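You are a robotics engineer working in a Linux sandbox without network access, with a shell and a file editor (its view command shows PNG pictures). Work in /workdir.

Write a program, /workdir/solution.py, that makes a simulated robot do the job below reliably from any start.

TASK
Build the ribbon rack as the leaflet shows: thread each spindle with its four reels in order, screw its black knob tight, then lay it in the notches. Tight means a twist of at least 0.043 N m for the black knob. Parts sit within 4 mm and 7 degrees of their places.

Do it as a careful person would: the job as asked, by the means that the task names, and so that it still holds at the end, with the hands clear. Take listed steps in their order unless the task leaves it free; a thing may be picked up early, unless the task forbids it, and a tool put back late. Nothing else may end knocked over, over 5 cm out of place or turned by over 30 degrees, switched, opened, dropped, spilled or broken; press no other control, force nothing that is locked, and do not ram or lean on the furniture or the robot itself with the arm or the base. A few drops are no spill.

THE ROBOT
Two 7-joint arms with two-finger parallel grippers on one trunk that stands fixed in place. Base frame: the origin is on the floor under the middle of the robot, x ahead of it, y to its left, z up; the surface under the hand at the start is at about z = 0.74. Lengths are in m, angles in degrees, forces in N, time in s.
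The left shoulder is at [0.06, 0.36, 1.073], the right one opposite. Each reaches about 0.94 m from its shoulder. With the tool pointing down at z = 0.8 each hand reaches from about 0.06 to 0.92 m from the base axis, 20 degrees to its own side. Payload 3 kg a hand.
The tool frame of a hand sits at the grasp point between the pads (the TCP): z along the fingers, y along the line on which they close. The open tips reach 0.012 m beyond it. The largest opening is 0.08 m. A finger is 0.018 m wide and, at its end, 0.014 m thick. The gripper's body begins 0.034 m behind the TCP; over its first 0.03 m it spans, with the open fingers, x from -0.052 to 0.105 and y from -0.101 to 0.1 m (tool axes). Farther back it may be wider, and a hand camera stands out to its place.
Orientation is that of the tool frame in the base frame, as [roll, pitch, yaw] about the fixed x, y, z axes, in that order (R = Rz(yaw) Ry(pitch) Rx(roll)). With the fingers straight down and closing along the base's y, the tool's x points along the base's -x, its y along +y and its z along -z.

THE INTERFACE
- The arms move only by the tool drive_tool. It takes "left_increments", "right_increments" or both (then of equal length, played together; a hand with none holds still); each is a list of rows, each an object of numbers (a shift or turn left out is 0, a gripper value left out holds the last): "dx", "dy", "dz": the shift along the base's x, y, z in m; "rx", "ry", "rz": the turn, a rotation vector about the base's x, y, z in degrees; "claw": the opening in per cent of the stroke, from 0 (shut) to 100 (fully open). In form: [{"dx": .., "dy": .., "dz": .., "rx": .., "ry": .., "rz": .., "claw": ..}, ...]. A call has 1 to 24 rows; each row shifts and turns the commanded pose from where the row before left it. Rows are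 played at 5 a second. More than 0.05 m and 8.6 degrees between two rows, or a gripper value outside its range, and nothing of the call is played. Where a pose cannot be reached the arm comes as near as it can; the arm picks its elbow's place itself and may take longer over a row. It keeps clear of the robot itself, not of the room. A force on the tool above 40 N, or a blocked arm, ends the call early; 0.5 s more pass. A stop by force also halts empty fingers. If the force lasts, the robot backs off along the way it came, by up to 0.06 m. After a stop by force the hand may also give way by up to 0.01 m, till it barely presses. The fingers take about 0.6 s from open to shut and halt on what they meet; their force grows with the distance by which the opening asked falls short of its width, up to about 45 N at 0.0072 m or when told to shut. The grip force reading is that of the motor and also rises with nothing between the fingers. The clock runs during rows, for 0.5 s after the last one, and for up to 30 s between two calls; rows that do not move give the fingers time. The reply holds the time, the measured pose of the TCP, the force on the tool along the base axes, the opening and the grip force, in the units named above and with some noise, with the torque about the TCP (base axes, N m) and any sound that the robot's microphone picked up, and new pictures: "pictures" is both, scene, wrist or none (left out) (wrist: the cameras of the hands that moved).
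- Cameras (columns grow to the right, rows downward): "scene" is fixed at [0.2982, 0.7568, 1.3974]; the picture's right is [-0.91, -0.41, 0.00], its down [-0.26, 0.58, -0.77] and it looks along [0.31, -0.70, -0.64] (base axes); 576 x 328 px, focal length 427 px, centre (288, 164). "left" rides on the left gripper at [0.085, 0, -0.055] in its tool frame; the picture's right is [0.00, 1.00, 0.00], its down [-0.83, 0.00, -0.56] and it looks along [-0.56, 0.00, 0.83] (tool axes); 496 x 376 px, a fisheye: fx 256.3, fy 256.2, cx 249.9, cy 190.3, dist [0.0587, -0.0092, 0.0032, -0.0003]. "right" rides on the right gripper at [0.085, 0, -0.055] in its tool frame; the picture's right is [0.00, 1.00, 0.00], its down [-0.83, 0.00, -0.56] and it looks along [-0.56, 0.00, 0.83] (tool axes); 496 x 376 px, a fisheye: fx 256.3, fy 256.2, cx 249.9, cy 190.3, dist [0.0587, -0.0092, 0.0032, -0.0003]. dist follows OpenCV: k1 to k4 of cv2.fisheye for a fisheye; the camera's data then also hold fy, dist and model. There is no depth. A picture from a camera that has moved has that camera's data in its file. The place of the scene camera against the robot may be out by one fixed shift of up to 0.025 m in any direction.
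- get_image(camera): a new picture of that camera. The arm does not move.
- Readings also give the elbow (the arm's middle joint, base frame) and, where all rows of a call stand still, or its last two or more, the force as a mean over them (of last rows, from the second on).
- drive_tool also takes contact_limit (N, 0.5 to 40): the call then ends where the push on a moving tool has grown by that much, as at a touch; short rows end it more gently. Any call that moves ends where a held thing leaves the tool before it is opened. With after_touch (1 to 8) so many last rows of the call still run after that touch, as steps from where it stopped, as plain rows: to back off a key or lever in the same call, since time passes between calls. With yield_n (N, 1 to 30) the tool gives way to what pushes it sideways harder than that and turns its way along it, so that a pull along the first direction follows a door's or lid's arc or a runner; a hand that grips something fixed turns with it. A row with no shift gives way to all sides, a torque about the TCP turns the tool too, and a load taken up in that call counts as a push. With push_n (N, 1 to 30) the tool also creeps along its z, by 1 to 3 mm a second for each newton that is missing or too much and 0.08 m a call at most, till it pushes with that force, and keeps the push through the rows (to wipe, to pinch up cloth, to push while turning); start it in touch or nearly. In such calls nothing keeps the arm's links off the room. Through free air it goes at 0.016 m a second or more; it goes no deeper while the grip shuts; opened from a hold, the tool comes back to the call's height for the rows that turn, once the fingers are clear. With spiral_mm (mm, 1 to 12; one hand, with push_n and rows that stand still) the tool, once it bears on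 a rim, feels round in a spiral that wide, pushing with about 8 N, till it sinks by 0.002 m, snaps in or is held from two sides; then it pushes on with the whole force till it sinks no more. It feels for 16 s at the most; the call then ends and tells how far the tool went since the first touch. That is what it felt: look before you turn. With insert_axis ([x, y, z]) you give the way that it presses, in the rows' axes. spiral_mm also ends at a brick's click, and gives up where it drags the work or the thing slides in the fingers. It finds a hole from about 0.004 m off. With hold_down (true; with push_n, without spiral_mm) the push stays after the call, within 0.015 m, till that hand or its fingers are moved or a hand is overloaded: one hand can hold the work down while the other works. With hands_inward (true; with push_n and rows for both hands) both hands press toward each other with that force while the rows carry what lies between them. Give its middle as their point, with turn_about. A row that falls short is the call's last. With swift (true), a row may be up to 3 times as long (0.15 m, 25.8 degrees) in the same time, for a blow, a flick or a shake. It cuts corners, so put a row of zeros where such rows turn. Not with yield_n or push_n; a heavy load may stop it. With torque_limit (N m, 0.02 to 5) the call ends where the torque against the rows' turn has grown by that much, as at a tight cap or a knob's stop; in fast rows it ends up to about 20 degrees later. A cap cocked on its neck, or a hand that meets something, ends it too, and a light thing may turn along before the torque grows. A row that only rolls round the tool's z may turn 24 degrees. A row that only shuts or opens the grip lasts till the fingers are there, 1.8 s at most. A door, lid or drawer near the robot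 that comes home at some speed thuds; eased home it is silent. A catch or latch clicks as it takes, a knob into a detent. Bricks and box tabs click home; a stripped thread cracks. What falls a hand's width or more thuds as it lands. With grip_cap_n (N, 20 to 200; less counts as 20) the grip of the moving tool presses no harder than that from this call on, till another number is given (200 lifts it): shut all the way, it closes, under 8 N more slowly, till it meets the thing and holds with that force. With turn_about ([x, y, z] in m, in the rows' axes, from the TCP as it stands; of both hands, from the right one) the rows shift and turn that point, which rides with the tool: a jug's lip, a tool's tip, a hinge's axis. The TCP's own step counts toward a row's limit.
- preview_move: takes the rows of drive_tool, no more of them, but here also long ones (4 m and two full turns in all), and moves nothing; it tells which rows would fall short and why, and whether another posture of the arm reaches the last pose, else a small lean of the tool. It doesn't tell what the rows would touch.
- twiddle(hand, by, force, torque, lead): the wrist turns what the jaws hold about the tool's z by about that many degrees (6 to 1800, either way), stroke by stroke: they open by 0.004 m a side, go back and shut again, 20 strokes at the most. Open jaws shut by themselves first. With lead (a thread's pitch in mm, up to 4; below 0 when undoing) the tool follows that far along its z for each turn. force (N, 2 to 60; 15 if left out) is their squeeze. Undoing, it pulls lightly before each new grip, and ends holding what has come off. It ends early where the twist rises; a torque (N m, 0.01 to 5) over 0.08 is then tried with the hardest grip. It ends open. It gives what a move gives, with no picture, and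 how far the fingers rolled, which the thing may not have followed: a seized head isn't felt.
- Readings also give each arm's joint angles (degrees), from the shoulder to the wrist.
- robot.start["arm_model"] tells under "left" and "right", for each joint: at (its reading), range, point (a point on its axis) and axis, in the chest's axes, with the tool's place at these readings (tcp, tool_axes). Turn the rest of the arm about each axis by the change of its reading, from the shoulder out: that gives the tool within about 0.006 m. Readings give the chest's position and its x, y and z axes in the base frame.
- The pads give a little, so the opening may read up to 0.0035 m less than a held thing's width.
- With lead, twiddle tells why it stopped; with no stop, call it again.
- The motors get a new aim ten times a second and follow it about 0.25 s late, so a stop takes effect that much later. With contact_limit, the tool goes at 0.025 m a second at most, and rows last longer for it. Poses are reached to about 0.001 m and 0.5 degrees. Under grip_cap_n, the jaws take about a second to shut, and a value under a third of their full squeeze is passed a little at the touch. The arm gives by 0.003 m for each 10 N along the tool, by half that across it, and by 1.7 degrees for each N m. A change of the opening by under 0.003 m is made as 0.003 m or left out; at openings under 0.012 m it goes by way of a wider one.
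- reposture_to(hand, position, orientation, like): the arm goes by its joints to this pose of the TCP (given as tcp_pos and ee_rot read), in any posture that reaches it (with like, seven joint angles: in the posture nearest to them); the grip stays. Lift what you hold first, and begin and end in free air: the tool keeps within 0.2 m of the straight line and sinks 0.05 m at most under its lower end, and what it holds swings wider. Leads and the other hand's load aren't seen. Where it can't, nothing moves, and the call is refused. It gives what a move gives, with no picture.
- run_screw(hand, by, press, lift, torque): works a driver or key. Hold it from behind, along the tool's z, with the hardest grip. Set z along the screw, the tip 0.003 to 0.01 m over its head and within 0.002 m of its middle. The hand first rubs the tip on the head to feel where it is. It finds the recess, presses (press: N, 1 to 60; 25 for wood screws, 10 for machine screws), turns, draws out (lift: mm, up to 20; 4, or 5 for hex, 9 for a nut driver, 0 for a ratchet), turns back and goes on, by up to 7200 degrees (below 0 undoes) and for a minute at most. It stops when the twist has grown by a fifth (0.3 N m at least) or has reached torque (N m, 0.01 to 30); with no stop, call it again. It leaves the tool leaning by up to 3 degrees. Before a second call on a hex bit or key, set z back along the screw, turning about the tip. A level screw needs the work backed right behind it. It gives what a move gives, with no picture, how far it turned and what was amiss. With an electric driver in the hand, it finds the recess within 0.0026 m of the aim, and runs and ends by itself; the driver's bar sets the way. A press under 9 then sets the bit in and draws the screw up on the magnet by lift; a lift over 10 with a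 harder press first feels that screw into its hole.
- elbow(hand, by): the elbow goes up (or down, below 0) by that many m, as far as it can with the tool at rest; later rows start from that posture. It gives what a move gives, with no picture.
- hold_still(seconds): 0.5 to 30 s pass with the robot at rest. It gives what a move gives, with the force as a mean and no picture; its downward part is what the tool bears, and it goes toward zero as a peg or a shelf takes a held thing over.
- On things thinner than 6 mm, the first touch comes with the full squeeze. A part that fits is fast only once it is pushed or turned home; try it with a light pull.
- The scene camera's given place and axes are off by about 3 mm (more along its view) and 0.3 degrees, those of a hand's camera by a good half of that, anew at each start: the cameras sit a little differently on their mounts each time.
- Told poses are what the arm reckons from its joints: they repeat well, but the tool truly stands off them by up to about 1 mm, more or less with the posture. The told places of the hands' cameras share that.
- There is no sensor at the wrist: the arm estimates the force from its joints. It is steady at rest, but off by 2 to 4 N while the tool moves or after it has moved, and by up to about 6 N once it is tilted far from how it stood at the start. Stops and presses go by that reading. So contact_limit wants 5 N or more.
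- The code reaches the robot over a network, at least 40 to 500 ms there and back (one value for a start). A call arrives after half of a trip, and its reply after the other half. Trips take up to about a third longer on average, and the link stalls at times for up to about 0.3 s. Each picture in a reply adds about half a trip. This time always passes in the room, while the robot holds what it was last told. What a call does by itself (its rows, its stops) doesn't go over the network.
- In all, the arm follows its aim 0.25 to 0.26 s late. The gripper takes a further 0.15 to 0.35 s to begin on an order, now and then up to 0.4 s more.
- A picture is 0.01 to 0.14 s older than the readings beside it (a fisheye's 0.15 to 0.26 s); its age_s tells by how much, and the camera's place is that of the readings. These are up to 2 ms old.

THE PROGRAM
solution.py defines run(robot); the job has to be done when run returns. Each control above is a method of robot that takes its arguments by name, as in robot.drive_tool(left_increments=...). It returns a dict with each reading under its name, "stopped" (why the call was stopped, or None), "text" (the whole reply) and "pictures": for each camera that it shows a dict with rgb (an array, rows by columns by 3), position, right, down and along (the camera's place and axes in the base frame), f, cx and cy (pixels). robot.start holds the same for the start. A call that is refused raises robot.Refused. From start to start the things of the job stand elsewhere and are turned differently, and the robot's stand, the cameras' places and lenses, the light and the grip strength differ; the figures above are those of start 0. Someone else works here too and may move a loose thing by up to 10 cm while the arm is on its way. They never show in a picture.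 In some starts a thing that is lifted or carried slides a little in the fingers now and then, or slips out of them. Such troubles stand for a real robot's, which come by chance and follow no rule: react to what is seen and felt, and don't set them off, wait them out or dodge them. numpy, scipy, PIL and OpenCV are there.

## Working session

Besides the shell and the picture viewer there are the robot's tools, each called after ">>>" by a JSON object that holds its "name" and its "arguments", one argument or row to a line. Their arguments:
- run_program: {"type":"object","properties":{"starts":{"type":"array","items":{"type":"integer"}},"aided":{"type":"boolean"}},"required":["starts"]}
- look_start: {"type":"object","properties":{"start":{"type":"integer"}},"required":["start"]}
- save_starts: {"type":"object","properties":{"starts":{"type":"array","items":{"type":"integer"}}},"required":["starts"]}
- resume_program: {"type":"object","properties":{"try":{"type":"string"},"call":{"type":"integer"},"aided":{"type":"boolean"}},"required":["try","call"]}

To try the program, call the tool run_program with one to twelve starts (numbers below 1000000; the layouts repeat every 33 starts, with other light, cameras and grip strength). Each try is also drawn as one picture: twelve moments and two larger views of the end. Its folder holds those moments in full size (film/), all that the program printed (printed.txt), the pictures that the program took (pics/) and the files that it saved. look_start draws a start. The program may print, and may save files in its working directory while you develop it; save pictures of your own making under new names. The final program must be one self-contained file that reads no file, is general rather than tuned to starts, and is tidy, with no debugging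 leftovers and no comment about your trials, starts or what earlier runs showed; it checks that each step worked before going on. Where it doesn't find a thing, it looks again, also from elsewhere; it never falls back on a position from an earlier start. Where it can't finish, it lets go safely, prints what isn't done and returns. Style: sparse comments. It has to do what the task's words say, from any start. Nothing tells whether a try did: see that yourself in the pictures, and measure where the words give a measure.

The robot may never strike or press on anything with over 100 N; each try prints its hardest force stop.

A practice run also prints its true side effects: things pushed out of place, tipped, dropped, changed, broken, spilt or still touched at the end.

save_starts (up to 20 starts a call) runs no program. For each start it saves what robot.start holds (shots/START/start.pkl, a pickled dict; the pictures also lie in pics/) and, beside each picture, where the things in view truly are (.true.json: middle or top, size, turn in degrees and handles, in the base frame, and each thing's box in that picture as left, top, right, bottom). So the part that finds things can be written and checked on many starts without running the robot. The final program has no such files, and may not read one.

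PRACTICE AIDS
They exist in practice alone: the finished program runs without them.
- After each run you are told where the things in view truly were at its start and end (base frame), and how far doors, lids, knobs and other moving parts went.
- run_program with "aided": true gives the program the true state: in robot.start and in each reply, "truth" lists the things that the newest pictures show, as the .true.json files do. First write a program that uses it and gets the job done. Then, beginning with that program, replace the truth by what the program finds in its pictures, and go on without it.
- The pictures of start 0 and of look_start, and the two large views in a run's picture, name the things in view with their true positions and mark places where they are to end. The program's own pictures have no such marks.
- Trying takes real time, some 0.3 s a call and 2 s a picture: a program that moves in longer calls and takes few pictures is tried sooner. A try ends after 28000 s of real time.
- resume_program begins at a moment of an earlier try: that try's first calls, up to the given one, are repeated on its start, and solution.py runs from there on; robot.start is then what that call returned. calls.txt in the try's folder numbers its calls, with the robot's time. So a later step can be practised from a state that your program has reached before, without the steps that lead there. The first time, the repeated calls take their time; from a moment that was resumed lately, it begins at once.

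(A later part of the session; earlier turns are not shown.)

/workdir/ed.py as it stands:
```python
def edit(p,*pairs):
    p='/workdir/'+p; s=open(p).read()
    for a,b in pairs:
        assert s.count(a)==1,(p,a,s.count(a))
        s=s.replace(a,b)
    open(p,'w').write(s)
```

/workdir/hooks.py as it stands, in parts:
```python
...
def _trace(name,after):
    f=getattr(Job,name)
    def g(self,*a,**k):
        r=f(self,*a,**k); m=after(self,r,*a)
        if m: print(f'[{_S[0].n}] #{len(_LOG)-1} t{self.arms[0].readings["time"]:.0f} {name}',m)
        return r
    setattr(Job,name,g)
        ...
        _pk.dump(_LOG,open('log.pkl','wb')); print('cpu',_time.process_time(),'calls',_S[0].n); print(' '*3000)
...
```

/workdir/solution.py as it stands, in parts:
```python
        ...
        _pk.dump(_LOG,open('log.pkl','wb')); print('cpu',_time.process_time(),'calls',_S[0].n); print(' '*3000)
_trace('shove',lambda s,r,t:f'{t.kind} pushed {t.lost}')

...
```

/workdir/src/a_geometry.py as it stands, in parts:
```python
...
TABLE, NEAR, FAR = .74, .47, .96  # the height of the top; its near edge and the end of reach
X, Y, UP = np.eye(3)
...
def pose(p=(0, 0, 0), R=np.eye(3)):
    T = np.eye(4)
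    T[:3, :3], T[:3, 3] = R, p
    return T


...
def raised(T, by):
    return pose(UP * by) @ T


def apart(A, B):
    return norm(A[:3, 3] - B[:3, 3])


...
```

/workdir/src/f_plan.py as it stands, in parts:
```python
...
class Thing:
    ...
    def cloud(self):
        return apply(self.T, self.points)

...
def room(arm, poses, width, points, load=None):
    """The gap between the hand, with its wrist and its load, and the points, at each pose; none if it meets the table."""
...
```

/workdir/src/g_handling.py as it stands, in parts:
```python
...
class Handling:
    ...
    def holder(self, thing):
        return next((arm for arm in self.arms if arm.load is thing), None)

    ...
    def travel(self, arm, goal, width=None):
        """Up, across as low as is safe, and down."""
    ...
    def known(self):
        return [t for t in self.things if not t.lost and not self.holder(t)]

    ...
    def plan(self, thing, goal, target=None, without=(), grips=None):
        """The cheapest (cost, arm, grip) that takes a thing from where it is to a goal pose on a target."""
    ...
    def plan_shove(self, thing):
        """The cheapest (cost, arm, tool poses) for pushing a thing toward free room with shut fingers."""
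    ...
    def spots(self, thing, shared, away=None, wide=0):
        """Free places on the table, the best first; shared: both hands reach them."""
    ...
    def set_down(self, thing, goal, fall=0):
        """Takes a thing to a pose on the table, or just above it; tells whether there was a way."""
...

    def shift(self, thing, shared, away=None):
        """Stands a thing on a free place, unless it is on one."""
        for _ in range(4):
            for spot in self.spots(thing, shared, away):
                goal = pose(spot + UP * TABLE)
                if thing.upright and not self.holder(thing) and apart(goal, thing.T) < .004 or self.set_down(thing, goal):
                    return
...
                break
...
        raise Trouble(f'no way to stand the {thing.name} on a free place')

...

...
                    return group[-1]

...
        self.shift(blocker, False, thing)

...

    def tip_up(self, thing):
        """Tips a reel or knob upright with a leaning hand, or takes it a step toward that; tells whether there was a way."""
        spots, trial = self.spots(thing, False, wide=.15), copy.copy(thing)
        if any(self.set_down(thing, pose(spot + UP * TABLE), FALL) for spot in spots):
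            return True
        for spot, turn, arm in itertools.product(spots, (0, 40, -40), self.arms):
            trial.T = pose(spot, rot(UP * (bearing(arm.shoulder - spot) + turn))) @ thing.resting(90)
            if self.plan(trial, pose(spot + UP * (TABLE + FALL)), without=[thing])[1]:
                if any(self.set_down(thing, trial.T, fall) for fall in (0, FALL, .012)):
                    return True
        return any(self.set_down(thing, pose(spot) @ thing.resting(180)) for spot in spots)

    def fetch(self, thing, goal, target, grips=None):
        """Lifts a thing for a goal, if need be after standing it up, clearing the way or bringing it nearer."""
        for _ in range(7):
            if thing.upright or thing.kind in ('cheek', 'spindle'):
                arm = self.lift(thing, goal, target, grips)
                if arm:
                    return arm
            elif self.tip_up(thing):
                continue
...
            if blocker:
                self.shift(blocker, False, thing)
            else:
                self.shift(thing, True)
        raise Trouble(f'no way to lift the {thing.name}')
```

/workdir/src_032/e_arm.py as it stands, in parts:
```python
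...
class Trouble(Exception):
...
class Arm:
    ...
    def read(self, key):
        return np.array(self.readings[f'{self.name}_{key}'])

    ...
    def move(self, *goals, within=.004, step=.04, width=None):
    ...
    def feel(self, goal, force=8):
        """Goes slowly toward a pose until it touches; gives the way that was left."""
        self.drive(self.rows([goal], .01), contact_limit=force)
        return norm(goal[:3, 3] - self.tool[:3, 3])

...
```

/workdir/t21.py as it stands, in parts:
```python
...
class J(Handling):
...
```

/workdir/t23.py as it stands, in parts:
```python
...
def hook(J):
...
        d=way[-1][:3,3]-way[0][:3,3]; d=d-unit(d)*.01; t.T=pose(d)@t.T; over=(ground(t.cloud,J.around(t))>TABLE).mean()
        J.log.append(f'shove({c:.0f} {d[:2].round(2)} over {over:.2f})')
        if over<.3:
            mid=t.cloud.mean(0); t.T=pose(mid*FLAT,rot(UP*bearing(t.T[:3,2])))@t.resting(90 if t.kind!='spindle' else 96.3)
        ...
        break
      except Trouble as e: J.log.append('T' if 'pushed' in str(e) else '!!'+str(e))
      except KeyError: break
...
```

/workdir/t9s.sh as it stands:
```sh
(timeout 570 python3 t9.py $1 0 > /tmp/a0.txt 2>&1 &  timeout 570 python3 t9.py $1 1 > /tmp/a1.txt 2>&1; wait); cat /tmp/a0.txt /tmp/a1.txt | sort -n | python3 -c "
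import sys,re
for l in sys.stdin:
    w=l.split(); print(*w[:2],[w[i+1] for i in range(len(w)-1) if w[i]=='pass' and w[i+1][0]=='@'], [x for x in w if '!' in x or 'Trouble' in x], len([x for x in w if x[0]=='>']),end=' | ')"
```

```bash
cd /workdir && cat > /tmp/e1.py <<'EOF'
from ed import edit
s=open('src/g_handling.py').read()
a=s.index("    def shift(self"); b=s.index("    def tip_up(self")
s=s[:a]+'''    def shift(self, thing, shared, away=None):
        """Stands a thing on a free place, unless it is on one."""
        for _ in range(4):
            for spot in self.spots(thing, shared, away):
                goal = pose(spot + UP * TABLE)
                if thing.upright and not self.holder(thing) and apart(goal, thing.T) < .004 or self.set_down(thing, goal):
                    return
            if away or self.holder(thing):
                break
            self.loosen(thing)
        raise Trouble(f'no way to stand the {thing.name} on a free place')

    def neighbours(self, thing, goal=None, target=None):
        """The loose parts by their distance from a thing or its goal."""
        places = [T for T in (pose(thing.cloud.mean(0)), goal) if T is not None]
        loose = [t for t in self.known() if t.grips and not t.parts and t not in (thing, target)]
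        return sorted(loose, key=lambda t: min(apart(t.T, T) for T in places) - .08 * (t.kind == 'spindle'))

    def blocker(self, thing, goal=None, target=None):
        """A loose part that keeps the hands from a thing or from its goal, if there is one."""
        if not self.holder(thing) and not self.plan(thing, goal, target)[1]:
            near = self.neighbours(thing, goal, target)[:5]
            for group in [[t] for t in near] + [near[:count + 1] for count in range(1, len(near))]:
                if self.plan(thing, goal, target, group)[1]:
                    return group[-1]

    def loosen(self, thing):
        """For a thing that no grip reaches: takes a neighbour away, or else pushes it toward free room."""
        blocker = self.blocker(thing)
        if not blocker:
            cost, arm, way = self.plan_shove(thing)
            close = [t for t in self.neighbours(thing) if apart(t.T, pose(thing.cloud.mean(0))) < .11]
            if cost < 8 or arm and not close:
                self.shove(arm, thing, way)
                raise Trouble(f'the {thing.name} had to be pushed')
            if not close:
                raise Trouble(f'no grip reaches the {thing.name}')
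            blocker = close[0]
        self.shift(blocker, False, thing)

    def shove(self, arm, thing, way):
        self.travel(arm, raised(way[0], .06), .002)
        thing.lost = True
        if arm.feel(way[0]) < .004:
            arm.feel(way[-1], 12)
        arm.move(raised(arm.tool, .06))

'''+s[b:]
a=s.rindex("    def blocker(self"); b=s.index("    def fetch(self")
s=s[:a]+s[b:]
s=s.replace("blocker = not self.holder(thing) and self.blocker(thing, goal, target)","blocker = self.blocker(thing, goal, target)")
open('src/g_handling.py','w').write(s)
edit('t23.py',("""    def shove(t):
        c,arm,way=J.plan_shove(t)
        if not arm: J.log.append('!!noshove'); raise KeyError
""","""    def shove(arm,t,way):
        c=J.plan_shove(t)[0]
"""),("J.log.append('T')","J.log.append('T' if 'pushed' in str(e) else '!!'+str(e))"))
edit('hooks.py',("_trace('shove',lambda s,r,t:f'{t.kind} pushed {t.lost}')","_trace('shove',lambda s,r,a,t,w:f'{t.kind} {w[0][:3,3]} -> {w[-1][:3,3]}')"))
EOF
PYTHONPATH=. python3 /tmp/e1.py && (timeout 500 python3 t23.py 0 _start[35][135] > /tmp/a0.txt 2>&1 & timeout 500 python3 t23.py 1 _start[35][135] > /tmp/a1.txt 2>&1; wait); cat /tmp/a0.txt /tmp/a1.txt | sort | cut -c1-220
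```

```text
031_start33_34 cheek 18s shove(3 [ 0.03 -0.03] over 0.00) T shove(7 [ 0.01 -0.04] over 0.00) T spinR/10° >0.78,-0.22 @R/10° cheeL(10)[1.0] pass >0.66,-0.03 @R/10°[1.0] cheeL
032_start51_104 cheek 4s cheeL[1.0] pass @R[1.0]
032_start51_29 cheek 8s shove(5 [-0.11  0.06] over 0.00) T cheeL(7)[1.0] pass @R[1.0]
032_start51_43 cheek 11s spinL >0.62,0.47 shove(1 [0.1  0.03] over 0.00) T cheeL[1.0] pass @R[1.0]
032_start51_57 cheek 12s spinL >0.62,0.47 shove(1 [0.03 0.03] over 0.00) T cheeL[1.0] pass @R[1.0]
032_start51_71 cheek 16s spinL >0.75,0.38 shove(2 [0.1  0.03] over 0.00) T shove(1 [0.03 0.02] over 0.00) T cheeL[1.0] pass @R[1.0]
032_start51_85 cheek 8s spinL >0.79,0.22 cheeL/10°[1.0] pass >0.62,-0.04 @R[1.0] cheeL
032_start53_29 cheek 0s cheeL[1.0] @L[1.0]
032_start55_107 cheek 1s cheeL[1.0] pass @R[1.0]
032_start55_29 cheek 5s cheeR/1°(1)[1.0] pass @L[1.0]
032_start55_43 cheek 6s cheeR/1°(1)[1.0] pass @L[1.0]
032_start55_57 cheek 5s cheeR/2°(0)[1.0] pass @L[1.0]
032_start55_71 cheek 3s cheeL/3°(4)[1.0] pass @R[1.0]
032_start55_93 cheek 10s shove(3 [0.1  0.03] over 0.00) T cheeL(8)[1.0] pass @R[1.0]
```

```bash
cd /workdir && timeout 570 bash t9s.sh 2 | sed "s/\['@.\[0.5\]', '@.\[0.5\]'\]//g"; grep -h "(" /tmp/a0.txt /tmp/a1.txt | sort -n | grep -oE "^[0-9]+|[a-z@]+[LR][^ ]*\([0-4]\)[^ ]*" | tr '\n' ' '
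```

```text
0 4s  [] 2 | 1 3s  [] 2 | 2 3s  [] 1 | 3 4s  [] 3 | 4 5s  [] 2 | 5 4s  [] 2 | 6 3s  [] 1 | 7 4s  [] 2 | 8 3s  [] 2 | 9 6s  [] 1 | 10 7s  [] 2 | 11 4s  [] 2 | 12 6s  [] 2 | 13 6s  [] 2 | 14 5s  [] 2 | 15 5s ['@L/15°[1.2]', '@L[0.5]'] [] 2 | 16 4s  [] 2 | 17 6s  [] 1 | 18 4s  [] 2 | 19 4s  [] 1 | 20 4s  [] 2 | 21 3s  [] 2 | 22 11s  [] 3 | 23 8s ['@R/20°[0.5]', '@R[0.5]'] [] 3 | 24 3s  [] 2 | 25 5s  [] 2 | 26 5s  [] 2 | 27 4s  [] 2 | 28 4s  [] 2 | 29 3s  [] 2 | 30 7s  [] 2 | 31 5s  [] 2 | 32 3s  [] 2 | 0 1 2 3 4 5 6 7 8 9 10 11 12 13 14 15 16 17 18 19 20 22 23 24 knobR(4) 25 26 27 28 29 30 31 greeL/30°(4)[0.8] 32 
```

```bash
cd /workdir && ls && wc -l src/*.py && cat build.py && cat hooks.py
```

```text
an1.py
ax.py
build.py
cam.py
cases
col1.py
core0.py
dev.py
ed.py
ex1.py
ex10.py
ex11.py
ex12.py
ex13.py
ex14.py
ex15.py
ex16.py
ex17.py
ex18.py
ex2.py
ex20.py
ex3.py
ex4.py
ex5.py
ex6.py
ex7.py
ex8.py
ex9.py
exlib.py
hooks.py
layouts.py
lf.py
m1.py
mkcases.py
mounts13.pkl
o1.txt
o2.txt
pics
plan.py
qs.py
rep.py
runs
sheet.py
shots
solution.py
src
src_024
src_032
src_old
start0
t1.py
t10.py
t11.py
t12.py
t13.py
t14.py
t15.py
t16.py
t17.py
t18.py
t19.py
t2.py
t20.py
t21.py
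t22.py
t23.py
t3.py
t4.py
t5.py
t6.py
t7.py
t8.py
t9.py
t9s.sh
truthlib.py
v
  123 src/a_geometry.py
   65 src/b_parts.py
  182 src/c_vision.py
   94 src/d_search.py
  162 src/e_arm.py
  179 src/f_plan.py
  400 src/g_handling.py
  286 src/h_job.py
 1491 total
import sys,glob
parts=sorted(glob.glob('/workdir/src/[a-z]_*.py'))
extra=[a for a in sys.argv[1:]]
open('/workdir/solution.py','w').write(''.join(open(f).read() for f in parts+extra))


import pickle as _pk, time as _time, traceback as _tb, functools as _ft
_LOG=[]; _R=[None]
np.set_printoptions(precision=4,suppress=True,linewidth=200)
def _who(n=3): return '/'.join([f.name for f in _tb.extract_stack()[:-2] if f.name[0] not in '<_' and f.name not in('run','build','step')][-n:])
_look=Arm.look
def _logged(self,*a):
    v=_look(self,*a); r=self.readings; _R[0]=r
    _LOG.append(dict(tag=_who(),hand=self.name,told=v.told,width=v.width,truth=r.get('truth'),time=r['time'],joints=self.read('joint angles'),
        pic={k:x for k,x in r['pictures'][self.name].items() if k!='rgb'},png=cv2.imencode('.png',r['pictures'][self.name]['rgb'])[1],mount=self.camera.mount,offset=self.camera.offset,
        things=[(t.kind,t.T,[(p.tint,p.points) for p in t.pieces[len(t.core):]],t.lost) for t in _J[0].things],held=self.load and _J[0].things.index(self.load)))
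    v.number=len(_LOG)-1
    return v
Arm.look=_logged
_J=[None]; _init=Handling.__init__
class _Spy:
    def __init__(s,r): s.r=r; s.n=0
    def __getattr__(s,k):
        f=getattr(s.r,k)
        if not callable(f) or k=='Refused': return f
        def g(**kw):
            o=f(**kw); s.n+=1
            x=[l for l in o['text'].split('\n') if l.startswith('heard') or ('stopped' in l and 'as much as was asked' not in l)]
            if x: print(f'   [{s.n}] {k} {_who()}',x)
            return o
        return g
def _i(self,robot): _J[0]=self; _S[0]=_Spy(robot); _init(self,_S[0])
_S=[None]; Handling.__init__=_i
def _err(thing):
    T=[t for t in (_R[0].get('truth') or []) if thing.kind in t['name'].split() and not (thing.kind=='cheek' and 'block' in t['name'])]
    if not T: return ''
    c=apply(thing.T,UP*{'base':.007,'block':.008,'cheek':.035,'spindle':.067,'knob':.0155}.get(thing.kind,.012))
    t=min(T,key=lambda t:norm(t['centre']-c)); return 'err %s'%((c-t['centre'])*1e3).round(1)
_fit=fit; _Q=[None]; _QQ=[]; _LT=[0]
def fit(*a,**k):
    r=_fit(*a,**k); _LT[0]=((r[0][:3,3]-a[1][:3,3])*1e3).round(1); _Q[0]='q %.2f n %d'%r[1:]; _QQ.append(r[1]); return r
def _trace(name,after):
    f=getattr(Job,name)
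    def g(self,*a,**k):
        r=f(self,*a,**k); m=after(self,r,*a)
        if m: print(f'[{_S[0].n}] #{len(_LOG)-1} t{self.arms[0].readings["time"]:.0f} {name}',m)
        return r
    setattr(Job,name,g)
_exp=Handling.expect
def _e(self,thing,view):
    b=thing.T
    try: _exp(self,thing,view)
    finally: print(f'    #{view.number} {_who(2)} {thing.kind} {_Q[0]} moved {((thing.T[:3,3]-b[:3,3])*1e3).round(1)} {_err(thing)}')
Handling.expect=_e
_cg=Handling.check_grasp
def _c(self,arm,view):
    b=arm.grasp; t=arm.load; n0=len(_QQ)
    try: _cg(self,arm,view)
    finally: print(f'    #{view.number} grasp {t.kind} q {max(_QQ[n0:]):.2f} moved {((arm.grasp[:3,3]-b[:3,3])*1e3).round(1)} {rotvec(arm.grasp[:3,:3]@b[:3,:3].T).round(1)} {_err(t)}')
Handling.check_grasp=_c
_trace('pick',lambda s,r,arm,t,g:f'{t.kind} {arm.name} lean {norm(yaw_and_lean(arm.tool[:3,:3])[1]):.0f} cost {g.cost:.1f} w {arm.width}')
_trace('hand_over',lambda s,r,*a:'done')
_trace('lower',lambda s,r,arm,goal,*a:f'{arm.load.kind} at {arm.load.T[:3,3]} dz {(arm.load.T[2,3]-goal[2,3])*1e3:.1f} F {arm.read("force")} {_err(arm.load)}')
_trace('stays',lambda s,r,arm,t:f'{r} {_Q[0]} {_LT[0]} '+str([(x['name'][:5],x['centre']) for x in _R[0].get('truth') or [] if norm(np.array(x['centre'][:2])-t.T[:2,3])<.01 and 'reel' not in x['name']]))
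_trace('seated',lambda s,r,t,*a:f'{t.kind} {r} {_Q[0]}')
_trace('knob_height',lambda s,r,*a:f'{r*1e3:.2f} {_Q[0]}')
_trace('search',lambda s,r,t,*a:f'{t.kind} lost {t.lost} {t.T[:3,3]} tilt {np.degrees(np.arccos(np.clip(t.T[2,2],-1,1))):.0f} {_err(t)}' if s.surveys>1 or t.lost else '')
_trace('choose',lambda s,r,t,*a:f'{t.kind} lost' if t.lost and s.surveys==1 else '')
_trace('take_stock',lambda s,r:f'leaflet {s.things[-1].T[:3,3]} {bearing(s.things[-1].T[:3,0]):.0f}')
_le=Arm.straighten
def _l(a,w):
    b=a.read('joint angles'); n=_S[0].n; _le(a,w)
    if _S[0].n>n: print(f'    [{n}] elbow {b[:3]} -> {a.read("joint angles")[:3]}', 'stopped-big' if abs(b[2])>60 else '')
Arm.straighten=_l
_st=Job.stroke
def _s(arm,*a):
    F=[]; d=arm.drive
    def dd(*b,**k):
        o=d(*b,**k); F.append(float(arm.read('force')[2])); return o
    arm.drive=dd
    try: r=_st(arm,*a)
    finally: del arm.drive
    a=F; T=_R[0].get('truth') or []
    near=lambda k:min([t for t in T if k in t['name']],key=lambda t:norm(t['centre']-arm.tool[:3,3]),default={'centre':0,'yaw':0})
    print(f'    [{_S[0].n}] stroke',a,'knob',near('knob')['centre'],near('knob')['yaw'],'spindle',near('spindle')['yaw'],'j7',arm.read('joint angles')[6]); return r
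Job.stroke=staticmethod(_s)
_run=run
def run(robot):
    try: _run(robot)
    finally:
        _pk.dump(_LOG,open('log.pkl','wb')); print('cpu',_time.process_time(),'calls',_S[0].n); print(' '*3000)
_trace('shove',lambda s,r,a,t,w:f'{t.kind} {w[0][:3,3]} -> {w[-1][:3,3]}')
```

```bash
cd /workdir && cat src/h_job.py
```

```text
# ---------------------------------------------------------------- the job

SLOTS = [pose((side * SLOT, 0, BASE_TOP - TAB)) for side in (-1, 1)]
NOTCHES = [pose((-MIDDLE, side * NOTCH, AXLE), rot(Y * 90)) for side in (-1, 1)]
STROKE = 142  # degrees each way from the middle of the wrist's range
PITCH, THREAD = .001, 1850  # m a turn; degrees from the tip to tight
PRESS = .006  # aiming this far into the knob presses with about 10 N, at which the table holds about 0.1 N m


class Job(Handling):
    def __init__(self, robot):
        super().__init__(robot)
        self.mounts = []  # (thing, target, seat, method) in the leaflet's order

    @property
    def left_to_do(self):
        return [m for m in self.mounts if m[0] not in m[1].parts]

    def build(self):
        """Works through the mounts, looking everything over after any trouble; tells whether the rack is done."""
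        troubles, shaken = collections.Counter(), False
        while max(troubles.values(), default=0) < 10:
            try:
                if shaken:
                    self.draw_back()
                    if self.mounts:
                        self.look_over(self.survey())
                shaken = False
                if not self.mounts:
                    self.take_stock()
                    self.arrange()
                elif self.left_to_do:
                    thing, target, seat, method = self.left_to_do[0]
                    if thing.lost or target.lost:
                        raise Trouble(f'the {(thing if thing.lost else target).name} is not to be found')
                    if not self.confirm(thing, target, seat, [method(thing, target, seat)]):
                        raise Trouble(f'the {thing.name} is not in its place')
                else:
                    self.inspect()
                    return True
            except Trouble as trouble:
                print(f'Trouble: {trouble}.')
                troubles[len(self.left_to_do)] += 1
                shaken = True
        return False

    # ---- knowing where things are

    def take_stock(self):
        self.things = []
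        views = self.survey()
        votes = Votes(views)
        self.things = [Thing(kind, pose(UP * TABLE)) for kind in ('base', 'block', 'spindle', 'spindle', *REELS, 'knob', 'knob')]
        block = self.all('block')[0]
        block.parts = {Thing('cheek', pose()): pose((x, 0, .0078)) for x in (-.027, .027)}
        calibrate(views, [(t.core, T, []) for t in self.all(*REELS) for T in votes.peaks(t, 1)])
        for thing in self.things:
            thing.lost = True
        for thing in self.things:
            self.choose(thing, views, votes.peaks(thing, 4))
        if any(t.lost for t in self.things):
            raise Trouble('not found: ' + ', '.join(t.name for t in self.things if t.lost))
        calibrate(views, [(*t.body, self.around(t)) for t in self.all(*REELS)])
        for thing in self.things:
            self.see(thing, views)
        for cheek in list(block.parts):
            self.detach(cheek, block, False)
        self.things.append(Thing('leaflet', votes.leaflet()))

    def arrange(self):
        """Settles which of the like parts goes where, the easiest first."""
        base, cheeks = self.all('base')[0], self.all('cheek')
        costs = {(cheek, i): min(self.plan(cheek, base.T @ SLOTS[i], base)[0], 99) for cheek in cheeks for i in (0, 1)}
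        pairs = min((list(zip(cheeks, order)) for order in ((0, 1), (1, 0))), key=lambda both: sum(map(costs.get, both)))
        self.mounts = [(cheek, base, SLOTS[i], self.put_cheek) for cheek, i in sorted(pairs, key=costs.get)]
        spindles = sorted(self.all('spindle'), key=lambda t: abs(t.T[1, 3]))
        knobs = sorted(self.all('knob'), key=lambda t: self.plan(t, None)[0])
        for place, spindle, tints, knob, notches in zip(('front', 'back'), spindles, ORDER, knobs, NOTCHES):
            spindle.name, knob.name = f'{place} spindle', f'{place} knob'
            self.mounts += [(self.all(tint)[0], spindle, pose(UP * (COLLAR + i * REEL)), self.put_reel) for i, tint in enumerate(tints)]
            self.mounts += [(knob, spindle, pose(UP * (TIP - PITCH)), self.put_knob), (spindle, base, notches, self.put_spindle)]

    def detach(self, part, target, lost):
        part.T, part.lost = target.T @ target.parts.pop(part), lost
        self.things.append(part)

    def seated(self, thing, target, seat, views):
        """Whether the pictures show a thing on its seat."""
        others = [(target.core, target.T)] + [(t.pieces, target.T @ T) for t, T in target.parts.items() if t is not thing]
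        last, thing.T = thing.T, target.T @ seat
        T, quality, _ = fit(*thing.body, views, (.002, .002, .001, .5, .5, .5), others=others + self.around(target, thing))
        thing.T = last
        return quality > .4 and apart(T, target.T @ seat) < .004

    def confirm(self, thing, target, seat, views):
        """A thing that is seen on its seat counts as a part of its target from then on."""
        if target.lost or not self.seated(thing, target, seat, views):
            return False
        thing.T, target.parts[thing] = target.T @ seat, seat
        self.things.remove(thing)
        return True

    def draw_back(self):
        for arm in self.arms:
            if not arm.load and arm.miss(arm.home) > .02:
                arm.jaws(min(arm.width + .012, .08))
                arm.move(arm.tool @ pose(-UP * .06), within=.03, step=.02)
                self.park(arm)

    def look_over(self, views):
        """Finds anew whatever is not where it was."""
        base = self.all('base')[0]
        resting = [t for t in self.things if t.kind != 'leaflet' and not self.holder(t)]
        for thing in resting:
            thing.lost = thing.lost or not self.see(thing, views)
        for target in [t for t in resting if t.lost and (t is base or t.parts)]:
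            self.search(target, views)
        if not any(arm.load for arm in self.arms):
            for target in resting:
                for part, seat in list(target.parts.items()):
                    if not target.lost and not self.seated(part, target, seat, views) if target is base else target.lost and BY_KNOB not in target.grips:
                        self.detach(part, target, True)
        for thing, target, seat, _ in self.left_to_do[:1]:
            if not self.holder(thing):
                self.confirm(thing, target, seat, views)
        for thing in self.things:
            if thing.lost:
                self.search(thing, views)

    def inspect(self):
        base, views = self.all('base')[0], []
        arm = min(self.arms, key=lambda arm: norm(base.T[:3, 3] - arm.shoulder))
        for turn in (-70, 0, 70):
            yaw = bearing(base.T[:3, 3] - arm.shoulder) - 40 * arm.side + turn
            self.travel(arm, pose(base.T[:3, 3] + UP * .2 - unit((base.T[:3, 3] - arm.shoulder) * FLAT) * .07, attitude(yaw)), .08)
            views.append(arm.look())
        if not self.see(base, views) or not all(self.seated(part, base, seat, views) for part, seat in base.parts.items()):
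            raise Trouble('the rack does not look right')

    # ---- the steps; each gives a view of its result

    def put_cheek(self, cheek, base, seat):
        arm = self.fetch(cheek, base.T @ seat, base)
        self.lower(arm, self.reach(arm, base.T @ seat, base), base, TAB + .005)
        return self.let_go(arm, cheek)

    def put_reel(self, reel, spindle, seat):
        if not spindle.parts:
            self.shift(spindle, True)
        release = max(seat[2, 3] + .003, TIP - .045)  # the tip stays clear of the palm
        arm = self.fetch(reel, raised(spindle.T, release), spindle)
        self.lower(arm, self.reach(arm, raised(spindle.T, release), spindle), spindle, TIP + .006 - release, 0)
        self.see(spindle, [arm.look()])
        return self.let_go(arm, reel)

    def put_knob(self, knob, spindle, seat):
        if self.holder(knob) and self.holder(knob).grasp[2, 2] > -.99:
            self.shift(knob, True)
        arm = self.fetch(knob, raised(spindle.T, TIP), spindle, [grip for grip in knob.grips if grip.T[2, 2] < -.99])
        for aside in (0, .001, -.001):
            start = self.wound(arm, raised(spindle.T, TIP) @ inv(arm.grasp)) @ arm.grasp
            yaw, seen = bearing(start[:3, 0]), []
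            for turn in (180, 0):  # from opposite sides the camera's errors cancel
                self.hover(arm, pose(apply(spindle.T, UP * (TIP + .04)), rot(UP * (yaw + turn))), spindle)
                seen.append(spindle.T[:3, 3])
            spindle.T = pose(np.mean(seen, 0))
            if self.descend(arm, pose(apply(spindle.T, UP * TIP + arm.tool[:3, 0] * aside), rot(UP * yaw)), .006):
                arm.load = None
                self.stroke(arm, PRESS - .002)
                if not self.stays(arm, spindle):
                    return self.let_go(arm, knob)
                arm.load = knob
        raise Trouble(f'the {knob.name} does not take the thread')

    def stays(self, arm, spindle):
        """A light pull on the knob: tells whether the spindle stays behind."""
        self.expect(spindle, arm.look())
        down = arm.tool
        arm.move(raised(down, .007))
        T, quality, _ = fit(spindle.pieces, raised(spindle.T, .0035), [arm.look()], (.001, .001, .005, 0, 0, 0), others=self.around(spindle))
        arm.feel(down)
        return quality > .4 and T[2, 3] - spindle.T[2, 3] < .004

    def put_spindle(self, spindle, base, seat):
        if BY_KNOB not in spindle.grips:
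            self.tighten(spindle)
            spindle.grips, spindle.tilts = [BY_KNOB] + BY_REELS, [0, 90]
        arm = self.fetch(spindle, base.T @ seat, base)
        goal, short = self.reach(arm, base.T @ seat, base), 0
        for other in [apply(base.T @ T, t.points) for t, T in base.parts.items() if t.kind == 'spindle']:
            short = .006  # the hand stays above the other spindle's reels
            while short < .025 and distance(HAND[2:], raised(goal, short) @ inv(arm.grasp), other) < .003:
                short += .002
        self.lower(arm, raised(goal, short), base, .043 - short, 0 if short else .002)
        self.release(arm, base, seat, max(.013 - short, .004))
        return self.let_go(arm, spindle, arm.width)

    def release(self, arm, base, seat, rise):
        """Opens and rises a little; a spindle that clings to a finger is kept over its notches until it is down."""
        spindle, arm.load = arm.load, None
        arm.jaws(arm.grip.girth + .006)
        arm.move(raised(arm.tool, rise), step=.02)
        for _ in range(8):
            view = arm.look()
            self.see(base, [view])
            if self.seated(spindle, base, seat, [view]):
                break
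            arm.rest(20)

    @staticmethod
    def wound(arm, tool):
        """The tool pose turned about its axis to where a clockwise stroke begins."""
        return tool @ pose(R=rot(UP * (arm.posture(tool)[3] * arm.side - STROKE)))

    @staticmethod
    def stroke(arm, depth):
        """Presses the knob down, so that the table holds the spindle, and turns it."""
        start = arm.tool
        arm.drive([row(-UP * depth / 2)] * 2 + [row()])
        while arm.read('force')[2] < 8:
            if depth > .012:
                raise Trouble('the knob gives way under the press')
            arm.drive([row(-UP * .0015), row()])
            depth += .0015
        shift, turn = (start[:3, 3] - arm.tool[:3, 3]) * FLAT, rotvec(start[:3, :3] @ arm.tool[:3, :3].T) * FLAT
        rows = [row(-UP * PITCH * 15 / 360, -UP * 15)] * round(2 * STROKE / 15)
        stopped = arm.drive([row(shift, turn), row()] + rows + [row()])
        if stopped:
            raise Trouble(f'the {arm.name} arm stopped: {stopped}')
        arm.drive([row(UP * depth - shift, -turn), row()])

    def knob_height(self, spindle, view):
        """Measures the spindle and how far its knob still stands off the shoulder."""
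        knob = next(t for t in spindle.parts if t.kind == 'knob')
        self.expect(spindle, view)
        reels = [p for p in spindle.pieces if p.tint != 'black']
        T, quality, _ = fit(knob.core, spindle.T @ spindle.parts[knob], [view], (.0002, .0002, .003, 0, 0, 0), others=[(reels, spindle.T)])
        if quality < .4:
            self.detach(knob, spindle, True)
            raise Trouble(f'the {knob.name} is not on its spindle')
        height = T[2, 3] - spindle.T[2, 3]
        spindle.parts[knob] = pose(UP * np.clip(height, SHOULDER, TIP))
        return height - SHOULDER

    def tighten(self, spindle):
        """Turns for more than the thread's length, and until the knob sinks no more: the spindle then slips like a clutch."""
        grip, heights = BY_KNOB, []
        arm = min(self.arms, key=lambda arm: arm.strain(self.wound(arm, spindle.T @ grip.T)) + .5 * (arm.miss(arm.home) < .02))
        self.travel(arm, raised(self.wound(arm, spindle.T @ grip.T), .04), grip.opening)
        for strokes in range(16):
            heights.append(self.knob_height(spindle, arm.look()))
            if strokes * 2 * STROKE > THREAD and heights[-1] < .0015 and heights[-3] - heights[-1] < .0006:
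                spindle.parts[next(t for t in spindle.parts if t.kind == 'knob')] = pose(UP * SHOULDER)
                return
            self.close_on(arm, spindle, Grip(grip.girth, inv(spindle.T) @ self.wound(arm, spindle.T @ grip.T)))
            self.stroke(arm, PRESS)
            arm.jaws(grip.opening)
            arm.move(self.wound(arm, arm.tool))
        raise Trouble(f'the knob of the {spindle.name} does not run down')

    def finish(self):
        """Puts down what is still held and takes the hands clear."""
        for arm in self.arms:
            with contextlib.suppress(Trouble):
                if arm.load:
                    self.shift(arm.load, False)
        for arm in self.arms:
            with contextlib.suppress(Trouble):
                if arm.load:
                    arm.feel(raised(arm.tool, TABLE + .012 - arm.tool[2, 3]))
                    self.let_go(arm, arm.load)
        with contextlib.suppress(Trouble):
            self.draw_back()


def run(robot):
    job = Job(robot)
    done = job.build()
    job.finish()
    if done:
        print('The rack is built.')
    else:
        missing = [f'the {thing.name} is not on the {target.name}' for thing, target, _, _ in job.left_to_do]
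        print('Not done:', '; '.join(missing) or ('the rack failed its last check' if job.mounts else 'the parts were not found'))
```

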